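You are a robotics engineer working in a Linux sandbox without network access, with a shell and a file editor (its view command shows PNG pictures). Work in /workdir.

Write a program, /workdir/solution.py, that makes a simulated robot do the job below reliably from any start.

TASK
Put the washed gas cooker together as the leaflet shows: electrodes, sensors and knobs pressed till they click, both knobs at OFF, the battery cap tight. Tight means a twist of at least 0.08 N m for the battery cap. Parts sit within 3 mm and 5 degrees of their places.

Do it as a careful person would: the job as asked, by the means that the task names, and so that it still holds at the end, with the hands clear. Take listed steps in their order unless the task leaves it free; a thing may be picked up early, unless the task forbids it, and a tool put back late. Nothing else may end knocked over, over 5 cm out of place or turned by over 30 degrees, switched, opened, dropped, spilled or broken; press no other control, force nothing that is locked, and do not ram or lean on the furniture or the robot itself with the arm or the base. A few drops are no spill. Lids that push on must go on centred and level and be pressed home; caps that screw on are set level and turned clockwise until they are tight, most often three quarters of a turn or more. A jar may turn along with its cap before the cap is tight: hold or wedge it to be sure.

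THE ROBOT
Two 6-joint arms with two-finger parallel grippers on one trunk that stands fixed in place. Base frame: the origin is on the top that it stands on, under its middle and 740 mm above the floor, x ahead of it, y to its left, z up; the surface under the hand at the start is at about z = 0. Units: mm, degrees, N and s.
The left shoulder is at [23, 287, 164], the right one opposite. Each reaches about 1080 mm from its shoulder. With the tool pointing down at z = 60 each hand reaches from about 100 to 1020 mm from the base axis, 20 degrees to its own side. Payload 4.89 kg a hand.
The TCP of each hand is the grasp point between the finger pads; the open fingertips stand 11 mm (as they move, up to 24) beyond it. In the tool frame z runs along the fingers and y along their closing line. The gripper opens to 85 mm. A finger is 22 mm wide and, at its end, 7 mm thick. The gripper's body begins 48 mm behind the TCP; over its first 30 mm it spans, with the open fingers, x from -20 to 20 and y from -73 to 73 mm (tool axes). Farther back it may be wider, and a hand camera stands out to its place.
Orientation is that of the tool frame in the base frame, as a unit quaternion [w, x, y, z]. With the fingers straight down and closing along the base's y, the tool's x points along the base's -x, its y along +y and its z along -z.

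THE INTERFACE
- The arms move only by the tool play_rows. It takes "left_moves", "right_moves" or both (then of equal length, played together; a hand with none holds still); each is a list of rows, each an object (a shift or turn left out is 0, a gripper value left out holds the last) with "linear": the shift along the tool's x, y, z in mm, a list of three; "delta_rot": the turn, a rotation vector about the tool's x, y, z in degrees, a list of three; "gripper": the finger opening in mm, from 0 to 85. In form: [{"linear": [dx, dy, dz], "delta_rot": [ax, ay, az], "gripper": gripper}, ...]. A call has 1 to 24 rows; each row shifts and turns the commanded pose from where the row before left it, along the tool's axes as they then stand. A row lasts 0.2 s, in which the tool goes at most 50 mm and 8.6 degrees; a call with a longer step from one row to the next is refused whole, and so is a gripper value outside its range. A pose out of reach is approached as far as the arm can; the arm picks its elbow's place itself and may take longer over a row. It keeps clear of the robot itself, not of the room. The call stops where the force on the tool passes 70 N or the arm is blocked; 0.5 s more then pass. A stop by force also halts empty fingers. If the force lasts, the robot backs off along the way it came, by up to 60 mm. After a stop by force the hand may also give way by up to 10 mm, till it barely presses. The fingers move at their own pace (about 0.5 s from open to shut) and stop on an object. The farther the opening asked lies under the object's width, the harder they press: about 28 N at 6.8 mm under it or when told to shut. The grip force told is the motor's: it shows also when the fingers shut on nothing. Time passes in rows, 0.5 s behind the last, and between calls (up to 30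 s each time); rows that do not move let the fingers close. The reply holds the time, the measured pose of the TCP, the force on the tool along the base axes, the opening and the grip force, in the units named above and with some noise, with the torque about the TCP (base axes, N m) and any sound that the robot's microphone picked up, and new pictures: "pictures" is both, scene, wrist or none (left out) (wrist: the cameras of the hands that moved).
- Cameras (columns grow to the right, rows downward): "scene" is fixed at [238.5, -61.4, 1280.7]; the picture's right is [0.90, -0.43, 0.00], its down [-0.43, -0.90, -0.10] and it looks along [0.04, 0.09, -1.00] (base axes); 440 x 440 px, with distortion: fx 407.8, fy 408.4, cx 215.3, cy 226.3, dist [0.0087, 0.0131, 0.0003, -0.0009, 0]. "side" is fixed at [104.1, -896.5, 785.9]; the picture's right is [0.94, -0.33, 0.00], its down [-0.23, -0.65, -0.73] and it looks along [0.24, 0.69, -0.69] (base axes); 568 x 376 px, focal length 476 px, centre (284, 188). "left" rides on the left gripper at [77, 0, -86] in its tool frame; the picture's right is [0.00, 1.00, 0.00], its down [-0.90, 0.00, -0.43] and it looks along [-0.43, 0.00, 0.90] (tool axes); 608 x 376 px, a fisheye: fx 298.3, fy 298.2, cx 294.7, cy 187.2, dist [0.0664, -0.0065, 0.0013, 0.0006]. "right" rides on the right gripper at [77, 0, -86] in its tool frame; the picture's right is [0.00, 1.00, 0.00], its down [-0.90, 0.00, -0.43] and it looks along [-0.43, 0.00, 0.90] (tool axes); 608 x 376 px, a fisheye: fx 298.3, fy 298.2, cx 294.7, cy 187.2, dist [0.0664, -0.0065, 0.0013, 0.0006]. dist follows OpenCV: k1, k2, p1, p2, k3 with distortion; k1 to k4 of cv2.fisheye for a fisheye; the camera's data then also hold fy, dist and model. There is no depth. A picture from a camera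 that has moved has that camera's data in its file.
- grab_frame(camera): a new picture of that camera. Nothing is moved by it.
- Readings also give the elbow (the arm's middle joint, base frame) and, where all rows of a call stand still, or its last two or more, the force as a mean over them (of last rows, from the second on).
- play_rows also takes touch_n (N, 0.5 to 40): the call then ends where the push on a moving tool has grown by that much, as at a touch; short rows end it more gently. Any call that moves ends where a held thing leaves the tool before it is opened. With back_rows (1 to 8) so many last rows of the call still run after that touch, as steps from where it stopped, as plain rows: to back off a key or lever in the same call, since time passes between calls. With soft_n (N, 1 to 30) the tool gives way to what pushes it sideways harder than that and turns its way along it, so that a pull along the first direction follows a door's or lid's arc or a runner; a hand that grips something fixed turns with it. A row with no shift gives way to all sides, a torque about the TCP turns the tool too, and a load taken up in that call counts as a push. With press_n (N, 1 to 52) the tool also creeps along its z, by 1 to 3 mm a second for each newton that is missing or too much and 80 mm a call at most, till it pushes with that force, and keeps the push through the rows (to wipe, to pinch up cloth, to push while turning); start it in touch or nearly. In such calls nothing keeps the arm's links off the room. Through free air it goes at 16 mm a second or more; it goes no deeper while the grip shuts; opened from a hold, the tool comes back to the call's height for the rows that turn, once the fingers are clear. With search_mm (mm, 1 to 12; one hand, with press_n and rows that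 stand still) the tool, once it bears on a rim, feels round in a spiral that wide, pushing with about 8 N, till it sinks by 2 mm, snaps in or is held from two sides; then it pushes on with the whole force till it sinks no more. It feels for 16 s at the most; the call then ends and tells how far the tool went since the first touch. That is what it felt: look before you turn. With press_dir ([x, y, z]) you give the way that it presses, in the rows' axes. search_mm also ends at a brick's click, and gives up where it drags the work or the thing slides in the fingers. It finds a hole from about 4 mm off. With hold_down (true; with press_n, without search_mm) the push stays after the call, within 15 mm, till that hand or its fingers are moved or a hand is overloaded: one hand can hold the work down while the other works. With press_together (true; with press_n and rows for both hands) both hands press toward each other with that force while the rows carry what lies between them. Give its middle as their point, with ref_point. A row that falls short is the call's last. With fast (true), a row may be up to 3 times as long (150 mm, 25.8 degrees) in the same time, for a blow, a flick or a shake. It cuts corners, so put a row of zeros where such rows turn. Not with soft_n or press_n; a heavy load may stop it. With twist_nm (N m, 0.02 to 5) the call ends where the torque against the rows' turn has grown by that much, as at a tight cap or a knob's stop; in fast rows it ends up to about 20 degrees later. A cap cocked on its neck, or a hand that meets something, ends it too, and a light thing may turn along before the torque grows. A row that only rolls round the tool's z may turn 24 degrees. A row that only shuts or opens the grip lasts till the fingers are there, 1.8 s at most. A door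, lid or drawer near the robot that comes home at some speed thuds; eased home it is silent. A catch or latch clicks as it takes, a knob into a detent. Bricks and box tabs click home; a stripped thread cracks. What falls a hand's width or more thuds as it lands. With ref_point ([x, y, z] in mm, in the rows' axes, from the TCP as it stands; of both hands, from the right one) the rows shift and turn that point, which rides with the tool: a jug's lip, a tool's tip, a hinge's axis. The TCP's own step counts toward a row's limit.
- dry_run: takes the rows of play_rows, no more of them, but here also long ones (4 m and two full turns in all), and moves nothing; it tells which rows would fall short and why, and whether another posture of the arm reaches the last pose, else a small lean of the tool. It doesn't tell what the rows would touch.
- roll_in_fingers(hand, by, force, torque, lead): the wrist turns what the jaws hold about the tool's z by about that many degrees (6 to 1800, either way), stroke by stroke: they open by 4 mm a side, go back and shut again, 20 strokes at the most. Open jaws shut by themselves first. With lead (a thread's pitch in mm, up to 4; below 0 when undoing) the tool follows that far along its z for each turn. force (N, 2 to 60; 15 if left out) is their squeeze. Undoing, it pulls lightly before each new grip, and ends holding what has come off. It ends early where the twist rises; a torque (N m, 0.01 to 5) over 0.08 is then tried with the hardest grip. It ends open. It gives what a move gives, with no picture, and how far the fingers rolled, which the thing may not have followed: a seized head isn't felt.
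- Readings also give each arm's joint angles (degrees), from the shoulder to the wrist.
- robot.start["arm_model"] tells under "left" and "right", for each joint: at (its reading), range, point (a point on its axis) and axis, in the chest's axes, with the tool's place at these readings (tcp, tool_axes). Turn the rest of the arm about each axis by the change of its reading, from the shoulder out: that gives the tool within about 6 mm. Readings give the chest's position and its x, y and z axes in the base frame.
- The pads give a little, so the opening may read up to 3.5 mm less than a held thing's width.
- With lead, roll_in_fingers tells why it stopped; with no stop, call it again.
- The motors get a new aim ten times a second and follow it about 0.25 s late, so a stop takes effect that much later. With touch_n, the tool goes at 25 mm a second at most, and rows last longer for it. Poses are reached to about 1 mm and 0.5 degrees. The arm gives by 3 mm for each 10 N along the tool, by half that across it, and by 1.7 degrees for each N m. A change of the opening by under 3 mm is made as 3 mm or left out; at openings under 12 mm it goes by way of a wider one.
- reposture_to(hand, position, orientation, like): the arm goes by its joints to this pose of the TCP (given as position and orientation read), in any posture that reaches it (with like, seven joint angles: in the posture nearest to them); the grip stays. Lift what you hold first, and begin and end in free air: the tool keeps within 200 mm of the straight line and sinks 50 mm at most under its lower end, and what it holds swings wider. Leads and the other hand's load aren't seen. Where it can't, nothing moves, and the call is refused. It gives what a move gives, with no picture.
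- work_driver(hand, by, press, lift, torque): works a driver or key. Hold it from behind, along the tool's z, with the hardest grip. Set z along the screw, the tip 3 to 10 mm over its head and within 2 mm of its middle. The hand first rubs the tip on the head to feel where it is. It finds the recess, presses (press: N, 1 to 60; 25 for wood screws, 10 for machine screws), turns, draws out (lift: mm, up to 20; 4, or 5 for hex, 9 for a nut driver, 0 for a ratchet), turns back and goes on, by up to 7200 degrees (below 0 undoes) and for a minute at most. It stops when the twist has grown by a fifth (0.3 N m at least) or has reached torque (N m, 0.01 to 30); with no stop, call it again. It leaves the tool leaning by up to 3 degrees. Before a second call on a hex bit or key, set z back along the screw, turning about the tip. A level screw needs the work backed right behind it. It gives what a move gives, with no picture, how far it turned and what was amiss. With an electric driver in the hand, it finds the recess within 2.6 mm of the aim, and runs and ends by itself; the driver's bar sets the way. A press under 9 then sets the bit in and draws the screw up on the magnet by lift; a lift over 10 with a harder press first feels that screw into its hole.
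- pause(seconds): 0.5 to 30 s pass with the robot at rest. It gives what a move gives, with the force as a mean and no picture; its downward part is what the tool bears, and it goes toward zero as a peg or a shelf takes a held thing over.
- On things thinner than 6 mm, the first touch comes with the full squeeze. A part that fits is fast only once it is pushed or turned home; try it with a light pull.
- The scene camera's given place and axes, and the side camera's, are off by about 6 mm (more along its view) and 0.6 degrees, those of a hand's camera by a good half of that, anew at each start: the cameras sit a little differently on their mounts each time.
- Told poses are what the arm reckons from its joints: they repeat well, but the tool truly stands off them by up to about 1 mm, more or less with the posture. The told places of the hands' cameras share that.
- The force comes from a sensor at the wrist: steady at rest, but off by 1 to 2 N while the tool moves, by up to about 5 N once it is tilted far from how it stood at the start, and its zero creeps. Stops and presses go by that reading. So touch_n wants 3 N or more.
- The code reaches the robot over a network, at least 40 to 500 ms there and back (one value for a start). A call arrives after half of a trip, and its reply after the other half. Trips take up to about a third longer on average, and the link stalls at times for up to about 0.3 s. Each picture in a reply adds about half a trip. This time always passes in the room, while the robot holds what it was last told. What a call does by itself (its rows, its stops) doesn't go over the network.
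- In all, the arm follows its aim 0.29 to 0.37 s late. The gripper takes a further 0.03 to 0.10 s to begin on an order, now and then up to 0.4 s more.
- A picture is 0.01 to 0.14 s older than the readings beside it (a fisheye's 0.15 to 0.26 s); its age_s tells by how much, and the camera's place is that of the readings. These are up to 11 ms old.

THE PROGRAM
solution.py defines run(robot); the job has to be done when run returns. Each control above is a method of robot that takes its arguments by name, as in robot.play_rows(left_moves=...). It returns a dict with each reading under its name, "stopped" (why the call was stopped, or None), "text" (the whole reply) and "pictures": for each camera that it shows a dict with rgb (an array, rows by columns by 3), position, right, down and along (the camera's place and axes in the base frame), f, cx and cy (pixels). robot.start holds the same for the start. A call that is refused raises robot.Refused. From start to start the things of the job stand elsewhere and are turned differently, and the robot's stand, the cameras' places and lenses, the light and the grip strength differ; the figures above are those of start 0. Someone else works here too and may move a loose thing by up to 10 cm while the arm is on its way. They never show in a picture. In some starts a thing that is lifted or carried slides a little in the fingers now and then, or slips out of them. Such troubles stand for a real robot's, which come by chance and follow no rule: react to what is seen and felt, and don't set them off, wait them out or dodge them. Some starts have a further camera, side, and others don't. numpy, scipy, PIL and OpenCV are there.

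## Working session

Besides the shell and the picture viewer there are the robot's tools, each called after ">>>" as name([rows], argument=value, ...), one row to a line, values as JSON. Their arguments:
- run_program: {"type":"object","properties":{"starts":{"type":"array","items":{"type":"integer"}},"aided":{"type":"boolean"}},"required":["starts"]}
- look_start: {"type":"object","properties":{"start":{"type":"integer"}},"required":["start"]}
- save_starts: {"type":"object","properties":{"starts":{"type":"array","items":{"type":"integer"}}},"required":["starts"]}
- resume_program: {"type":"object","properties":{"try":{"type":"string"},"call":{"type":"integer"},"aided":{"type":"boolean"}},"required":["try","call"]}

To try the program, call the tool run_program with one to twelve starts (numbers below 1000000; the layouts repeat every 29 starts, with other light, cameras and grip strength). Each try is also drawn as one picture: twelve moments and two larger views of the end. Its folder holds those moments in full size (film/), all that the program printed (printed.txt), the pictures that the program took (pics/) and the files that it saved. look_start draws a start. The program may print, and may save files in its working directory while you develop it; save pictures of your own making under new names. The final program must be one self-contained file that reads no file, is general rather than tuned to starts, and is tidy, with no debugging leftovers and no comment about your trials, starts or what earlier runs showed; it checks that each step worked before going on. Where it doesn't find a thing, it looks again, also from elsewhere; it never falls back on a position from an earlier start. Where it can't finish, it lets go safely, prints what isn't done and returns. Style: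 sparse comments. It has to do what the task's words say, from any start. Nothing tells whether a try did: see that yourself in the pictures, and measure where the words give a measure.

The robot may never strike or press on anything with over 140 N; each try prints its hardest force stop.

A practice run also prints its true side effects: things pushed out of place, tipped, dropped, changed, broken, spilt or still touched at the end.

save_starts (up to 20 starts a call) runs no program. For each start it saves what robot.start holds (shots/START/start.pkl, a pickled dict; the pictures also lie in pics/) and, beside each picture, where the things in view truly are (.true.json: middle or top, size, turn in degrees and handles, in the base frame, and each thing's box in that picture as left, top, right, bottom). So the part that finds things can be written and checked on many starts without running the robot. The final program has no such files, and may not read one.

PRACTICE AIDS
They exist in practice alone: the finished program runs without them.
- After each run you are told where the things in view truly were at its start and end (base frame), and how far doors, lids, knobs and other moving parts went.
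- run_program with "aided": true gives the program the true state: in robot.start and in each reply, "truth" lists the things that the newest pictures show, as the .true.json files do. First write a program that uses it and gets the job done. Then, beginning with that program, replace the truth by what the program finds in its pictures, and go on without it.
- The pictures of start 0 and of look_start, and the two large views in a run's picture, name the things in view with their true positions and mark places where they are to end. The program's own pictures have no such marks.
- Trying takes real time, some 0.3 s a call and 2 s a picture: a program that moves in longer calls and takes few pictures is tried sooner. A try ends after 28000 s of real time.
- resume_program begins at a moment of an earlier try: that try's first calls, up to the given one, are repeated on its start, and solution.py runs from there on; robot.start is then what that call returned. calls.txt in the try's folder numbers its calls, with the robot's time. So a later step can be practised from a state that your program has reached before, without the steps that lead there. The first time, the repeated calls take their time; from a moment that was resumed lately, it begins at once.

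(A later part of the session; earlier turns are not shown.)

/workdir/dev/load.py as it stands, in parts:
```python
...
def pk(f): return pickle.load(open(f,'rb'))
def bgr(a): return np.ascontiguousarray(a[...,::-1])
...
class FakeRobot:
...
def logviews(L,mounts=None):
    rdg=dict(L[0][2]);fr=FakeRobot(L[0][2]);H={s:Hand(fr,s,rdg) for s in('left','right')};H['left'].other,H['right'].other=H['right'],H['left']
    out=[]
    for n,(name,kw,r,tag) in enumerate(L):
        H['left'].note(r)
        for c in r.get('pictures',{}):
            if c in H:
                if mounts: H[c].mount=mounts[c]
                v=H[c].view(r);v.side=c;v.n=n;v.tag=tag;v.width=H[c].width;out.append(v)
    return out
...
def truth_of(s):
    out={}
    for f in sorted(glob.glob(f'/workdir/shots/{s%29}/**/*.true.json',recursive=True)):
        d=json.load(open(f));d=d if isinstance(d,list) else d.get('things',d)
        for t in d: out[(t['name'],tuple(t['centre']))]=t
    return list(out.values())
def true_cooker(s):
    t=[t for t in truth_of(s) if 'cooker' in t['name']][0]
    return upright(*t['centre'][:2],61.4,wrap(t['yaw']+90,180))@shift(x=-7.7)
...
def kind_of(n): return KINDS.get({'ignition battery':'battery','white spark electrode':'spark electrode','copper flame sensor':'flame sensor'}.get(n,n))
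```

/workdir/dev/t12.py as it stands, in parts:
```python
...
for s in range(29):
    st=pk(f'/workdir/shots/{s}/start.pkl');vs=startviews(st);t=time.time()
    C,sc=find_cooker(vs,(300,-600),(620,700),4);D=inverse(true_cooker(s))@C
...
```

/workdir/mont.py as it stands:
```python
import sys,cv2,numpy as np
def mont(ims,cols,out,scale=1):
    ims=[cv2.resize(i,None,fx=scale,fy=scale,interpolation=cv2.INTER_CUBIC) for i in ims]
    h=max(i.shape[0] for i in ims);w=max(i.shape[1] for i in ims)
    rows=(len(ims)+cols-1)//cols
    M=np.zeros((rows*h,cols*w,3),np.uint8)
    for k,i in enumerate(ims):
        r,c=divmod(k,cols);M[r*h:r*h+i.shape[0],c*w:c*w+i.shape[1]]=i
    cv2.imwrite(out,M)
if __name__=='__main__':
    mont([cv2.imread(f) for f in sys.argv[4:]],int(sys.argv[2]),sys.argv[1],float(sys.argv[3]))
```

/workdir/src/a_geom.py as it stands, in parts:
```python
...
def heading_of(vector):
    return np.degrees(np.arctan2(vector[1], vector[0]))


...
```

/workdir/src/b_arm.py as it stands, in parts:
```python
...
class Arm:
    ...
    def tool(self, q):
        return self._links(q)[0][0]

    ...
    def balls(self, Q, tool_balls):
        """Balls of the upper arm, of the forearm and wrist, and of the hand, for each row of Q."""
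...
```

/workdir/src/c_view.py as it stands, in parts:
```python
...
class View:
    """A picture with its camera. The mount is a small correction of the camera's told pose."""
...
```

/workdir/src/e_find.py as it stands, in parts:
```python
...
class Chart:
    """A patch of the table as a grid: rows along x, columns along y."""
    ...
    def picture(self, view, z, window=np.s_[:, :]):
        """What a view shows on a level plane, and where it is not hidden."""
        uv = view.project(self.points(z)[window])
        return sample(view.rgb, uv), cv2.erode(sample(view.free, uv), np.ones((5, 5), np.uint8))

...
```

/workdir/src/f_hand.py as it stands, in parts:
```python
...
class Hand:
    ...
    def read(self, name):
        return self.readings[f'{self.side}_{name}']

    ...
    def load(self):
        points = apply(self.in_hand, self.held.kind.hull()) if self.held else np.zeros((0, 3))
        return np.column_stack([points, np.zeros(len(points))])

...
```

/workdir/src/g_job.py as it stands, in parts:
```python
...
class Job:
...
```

View /tmp/a.png

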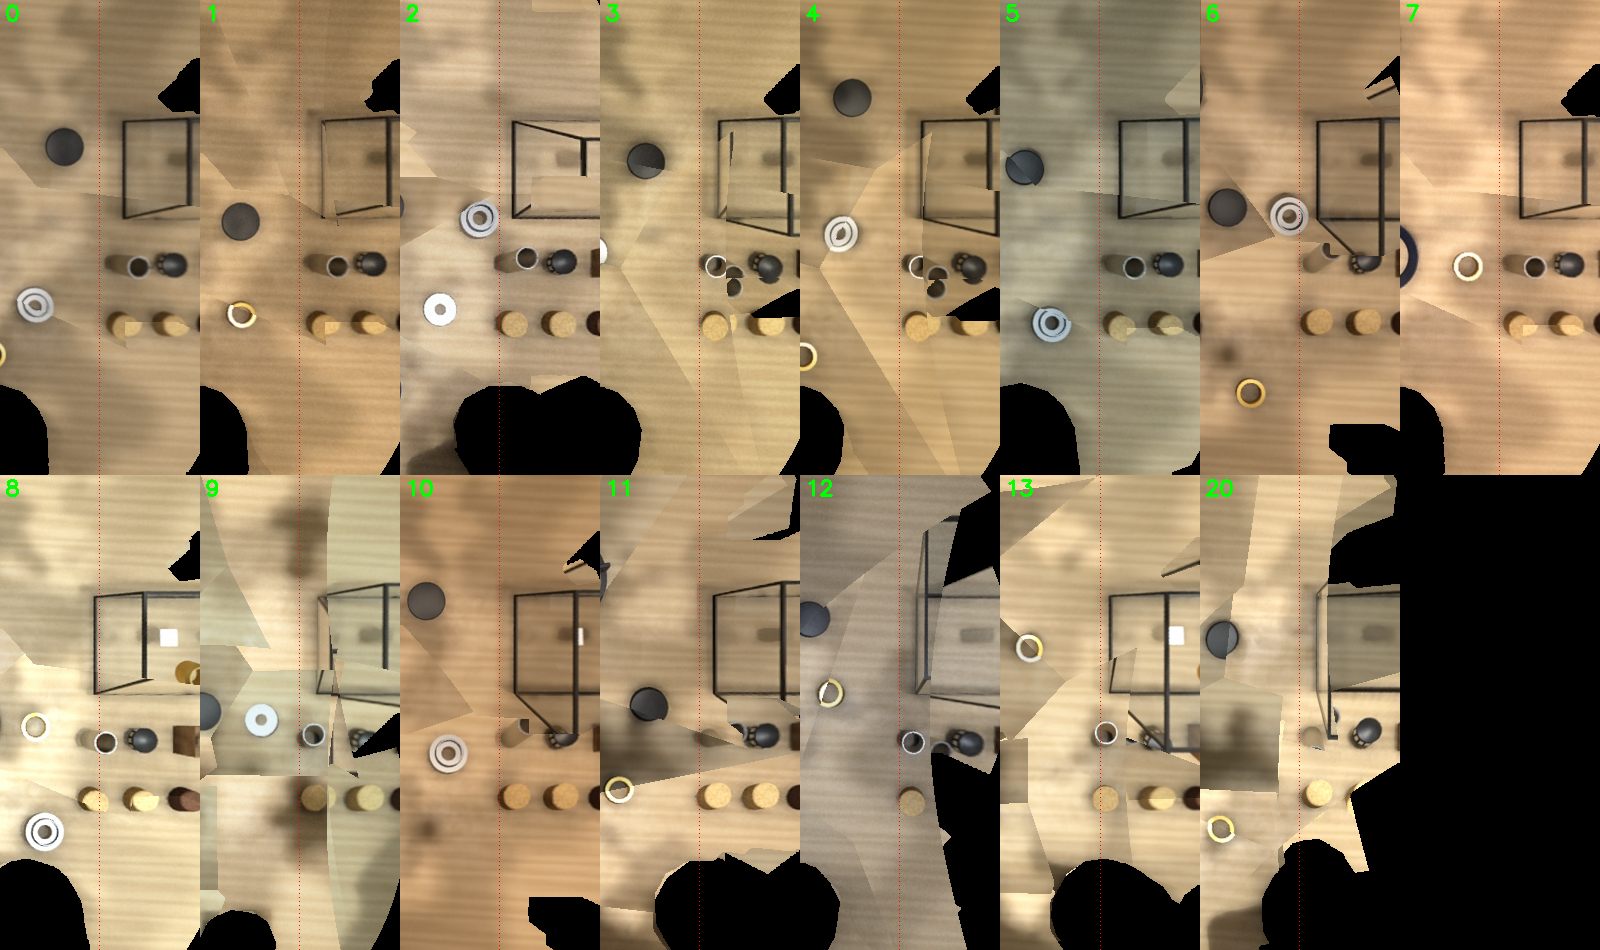

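```bash
cd /workdir && df -h . | tail -1 && du -sh runs && cat > /tmp/q.py <<'E'
exec(open('/workdir/dev/load.py').read())
st=pk('shots/0/start.pkl');job=Job(FakeRobot(st))
for q in ([-30,-35,100,65,90,0],[-30,-22,55,33,90,0],[-10,-22,55,33,90,0],[10,-22,55,33,90,0],[30,-22,55,33,90,0]):
  for h in job.hands:
    b=h.balls(np.array(q,float));print(q,h.side,h.arm.tool(np.array(q,float))[:3,3].round(),(b[:,:3]-b[:,3:]).min(0).round(),(b[:,:3]+b[:,3:]).max(0).round())
for s in range(29):
    C=true_cooker(s);tr=[t for t in truth_of(s) if kind_of(t['name'])]
    ys=[(t['centre'][1]-C[1,3],kind_of(t['name']).shape.radius) for t in tr]
    print(s,C[:2,3].round(),round(heading_of(C[:3,0]),1),round(min(y-r for y,r in ys)),round(max(y+r for y,r in ys)),round(max(t['centre'][0]+kind_of(t['name']).shape.radius for t in tr)-C[0,3]))
E
python3 /tmp/q.py; ls runs/015_start1 runs/015_start1/pics | head -30; head -c 1500 runs/015_start1/calls.txt
```

```text
/dev/vda        252G  2.5G   79G   4% /
703M	runs
[-30, -35, 100, 65, 90, 0] left [310. 410. 436.] [-212.  110.  -67.] [375. 526. 742.]
[-30, -35, 100, 65, 90, 0] right [ 310. -410.  436.] [-212. -526.  -67.] [ 375. -111.  742.]
[-30, -22, 55, 33, 90, 0] left [261. 381. 645.] [-138.  153.  -67.] [325. 497. 951.]
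[-30, -22, 55, 33, 90, 0] right [ 261. -381.  645.] [-138. -497.  -67.] [ 325. -153.  951.]
[-10, -22, 55, 33, 90, 0] left [235. 315. 645.] [-159.  188.  -67.] [305. 497. 951.]
[-10, -22, 55, 33, 90, 0] right [ 235. -315.  645.] [-159. -497.  -67.] [ 305. -189.  951.]
[10, -22, 55, 33, 90, 0] left [189. 261. 645.] [-189.  184.  -67.] [258. 505. 951.]
[10, -22, 55, 33, 90, 0] right [ 189. -261.  645.] [-189. -505.  -67.] [ 258. -185.  951.]
[30, -22, 55, 33, 90, 0] left [127. 227. 645.] [-215.  157.  -67.] [191. 557. 951.]
[30, -22, 55, 33, 90, 0] right [ 127. -227.  645.] [-215. -558.  -67.] [ 191. -157.  951.]
0 [447.  11.] -1.0 -571 540 208
1 [433.   9.] 4.0 -535 547 241
2 [449. 194.] 2.0 -592 561 206
3 [432.   4.] 2.0 -542 561 260
4 [437.   8.] 1.0 -552 510 284
5 [441.  53.] -1.0 -546 577 245
6 [ 438. -100.] 0.0 -607 544 252
7 [441.   5.] 0.0 -568 453 325
8 [436.  64.] 1.0 -535 522 287
9 [438. 500.] 0.0 -567 531 209
10 [ 448. -105.] -2.0 -543 437 203
11 [445. 195.] 1.0 -546 537 220
12 [438.   0.] 0.0 -513 512 195
13 [448. 186.] -1.0 -505 571 204
14 [454.  11.] -1.0 -530 552 242
15 [ 438. -100.] 0.0 -559 513 236
16 [452.   1.] 1.0 -536 560 233
17 [438. 200.] 0.0 -565 558 252
18 [453. 219.] 1.0 -569 549 221
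19 [436.  -3.] 1.0 -547 505 305
20 [447. 204.] 0.0 -507 533 263
21 [438. 100.] 0.0 -549 542 209
22 [ 452. -117.] 0.0 -474 559 300
23 [445.  14.] -2.0 -577 545 238
24 [447.  24.] -3.0 -589 444 272
25 [441. -45.] 1.0 -512 513 232
26 [440. 124.] 0.0 -576 468 247
27 [441. 213.] -1.0 -574 531 235
28 [440. -81.] -2.0 -570 557 257
runs/015_start1:
calls.txt
film
film.png
log.pkl
pics
printed.txt
solution.py
state.pkl

runs/015_start1/pics:
000_left.json
000_left.png
000_right.json
000_right.png
000_scene.json
000_scene.png
000_side.json
000_side.png
002_left.json
002_left.png
004_left.json
004_left.png
005_left.json
005_left.png
007_left.json
007_left.png
008_left.json
008_left.png
010_left.json
1 2.6 s play_rows
2 6.5 s play_rows
3 10.4 s play_rows
4 14.2 s play_rows
5 18.5 s play_rows
6 23.6 s play_rows
7 27.9 s play_rows
8 33.2 s play_rows
9 38.4 s play_rows
10 42.0 s play_rows
11 46.3 s play_rows
12 49.2 s play_rows
13 53.7 s play_rows
14 59.0 s play_rows
15 63.9 s play_rows
16 68.6 s play_rows
17 72.5 s play_rows
18 76.4 s play_rows
19 81.4 s play_rows
20 84.1 s play_rows
21 87.2 s play_rows
22 92.7 s play_rows
23 95.3 s play_rows
24 98.0 s play_rows
25 102.1 s play_rows
26 107.7 s play_rows
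27 108.7 s play_rows
```

```bash
cd /workdir && cat > /tmp/q.py <<'E'
exec(open('/workdir/dev/load.py').read())
ims=[]
for s in (22,6,10,15,28,25):
    st=pk(f'shots/{s}/start.pkl');v=View(st['pictures']['scene']);C=true_cooker(s)
    ch=Chart((-400,300),(950,700),2.5);rgb,free=ch.picture(v,0);im=bgr(rgb.astype(np.uint8))
    im[::4,int((C[1,3]+610-300)/2.5)]=(0,0,255);im[::8,int((510-300)/2.5)]=(0,255,0)
    im=np.ascontiguousarray(im[::-1,::-1]);im=cv2.resize(im,None,fx=1.5,fy=1.5);cv2.putText(im,str(s),(5,20),0,.7,(0,255,0),2);ims.append(im)
cv2.imwrite('/tmp/a.png',np.hstack(ims))
E
rm -f /tmp/a.png; python3 /tmp/q.py
```

```text
(no output)
```

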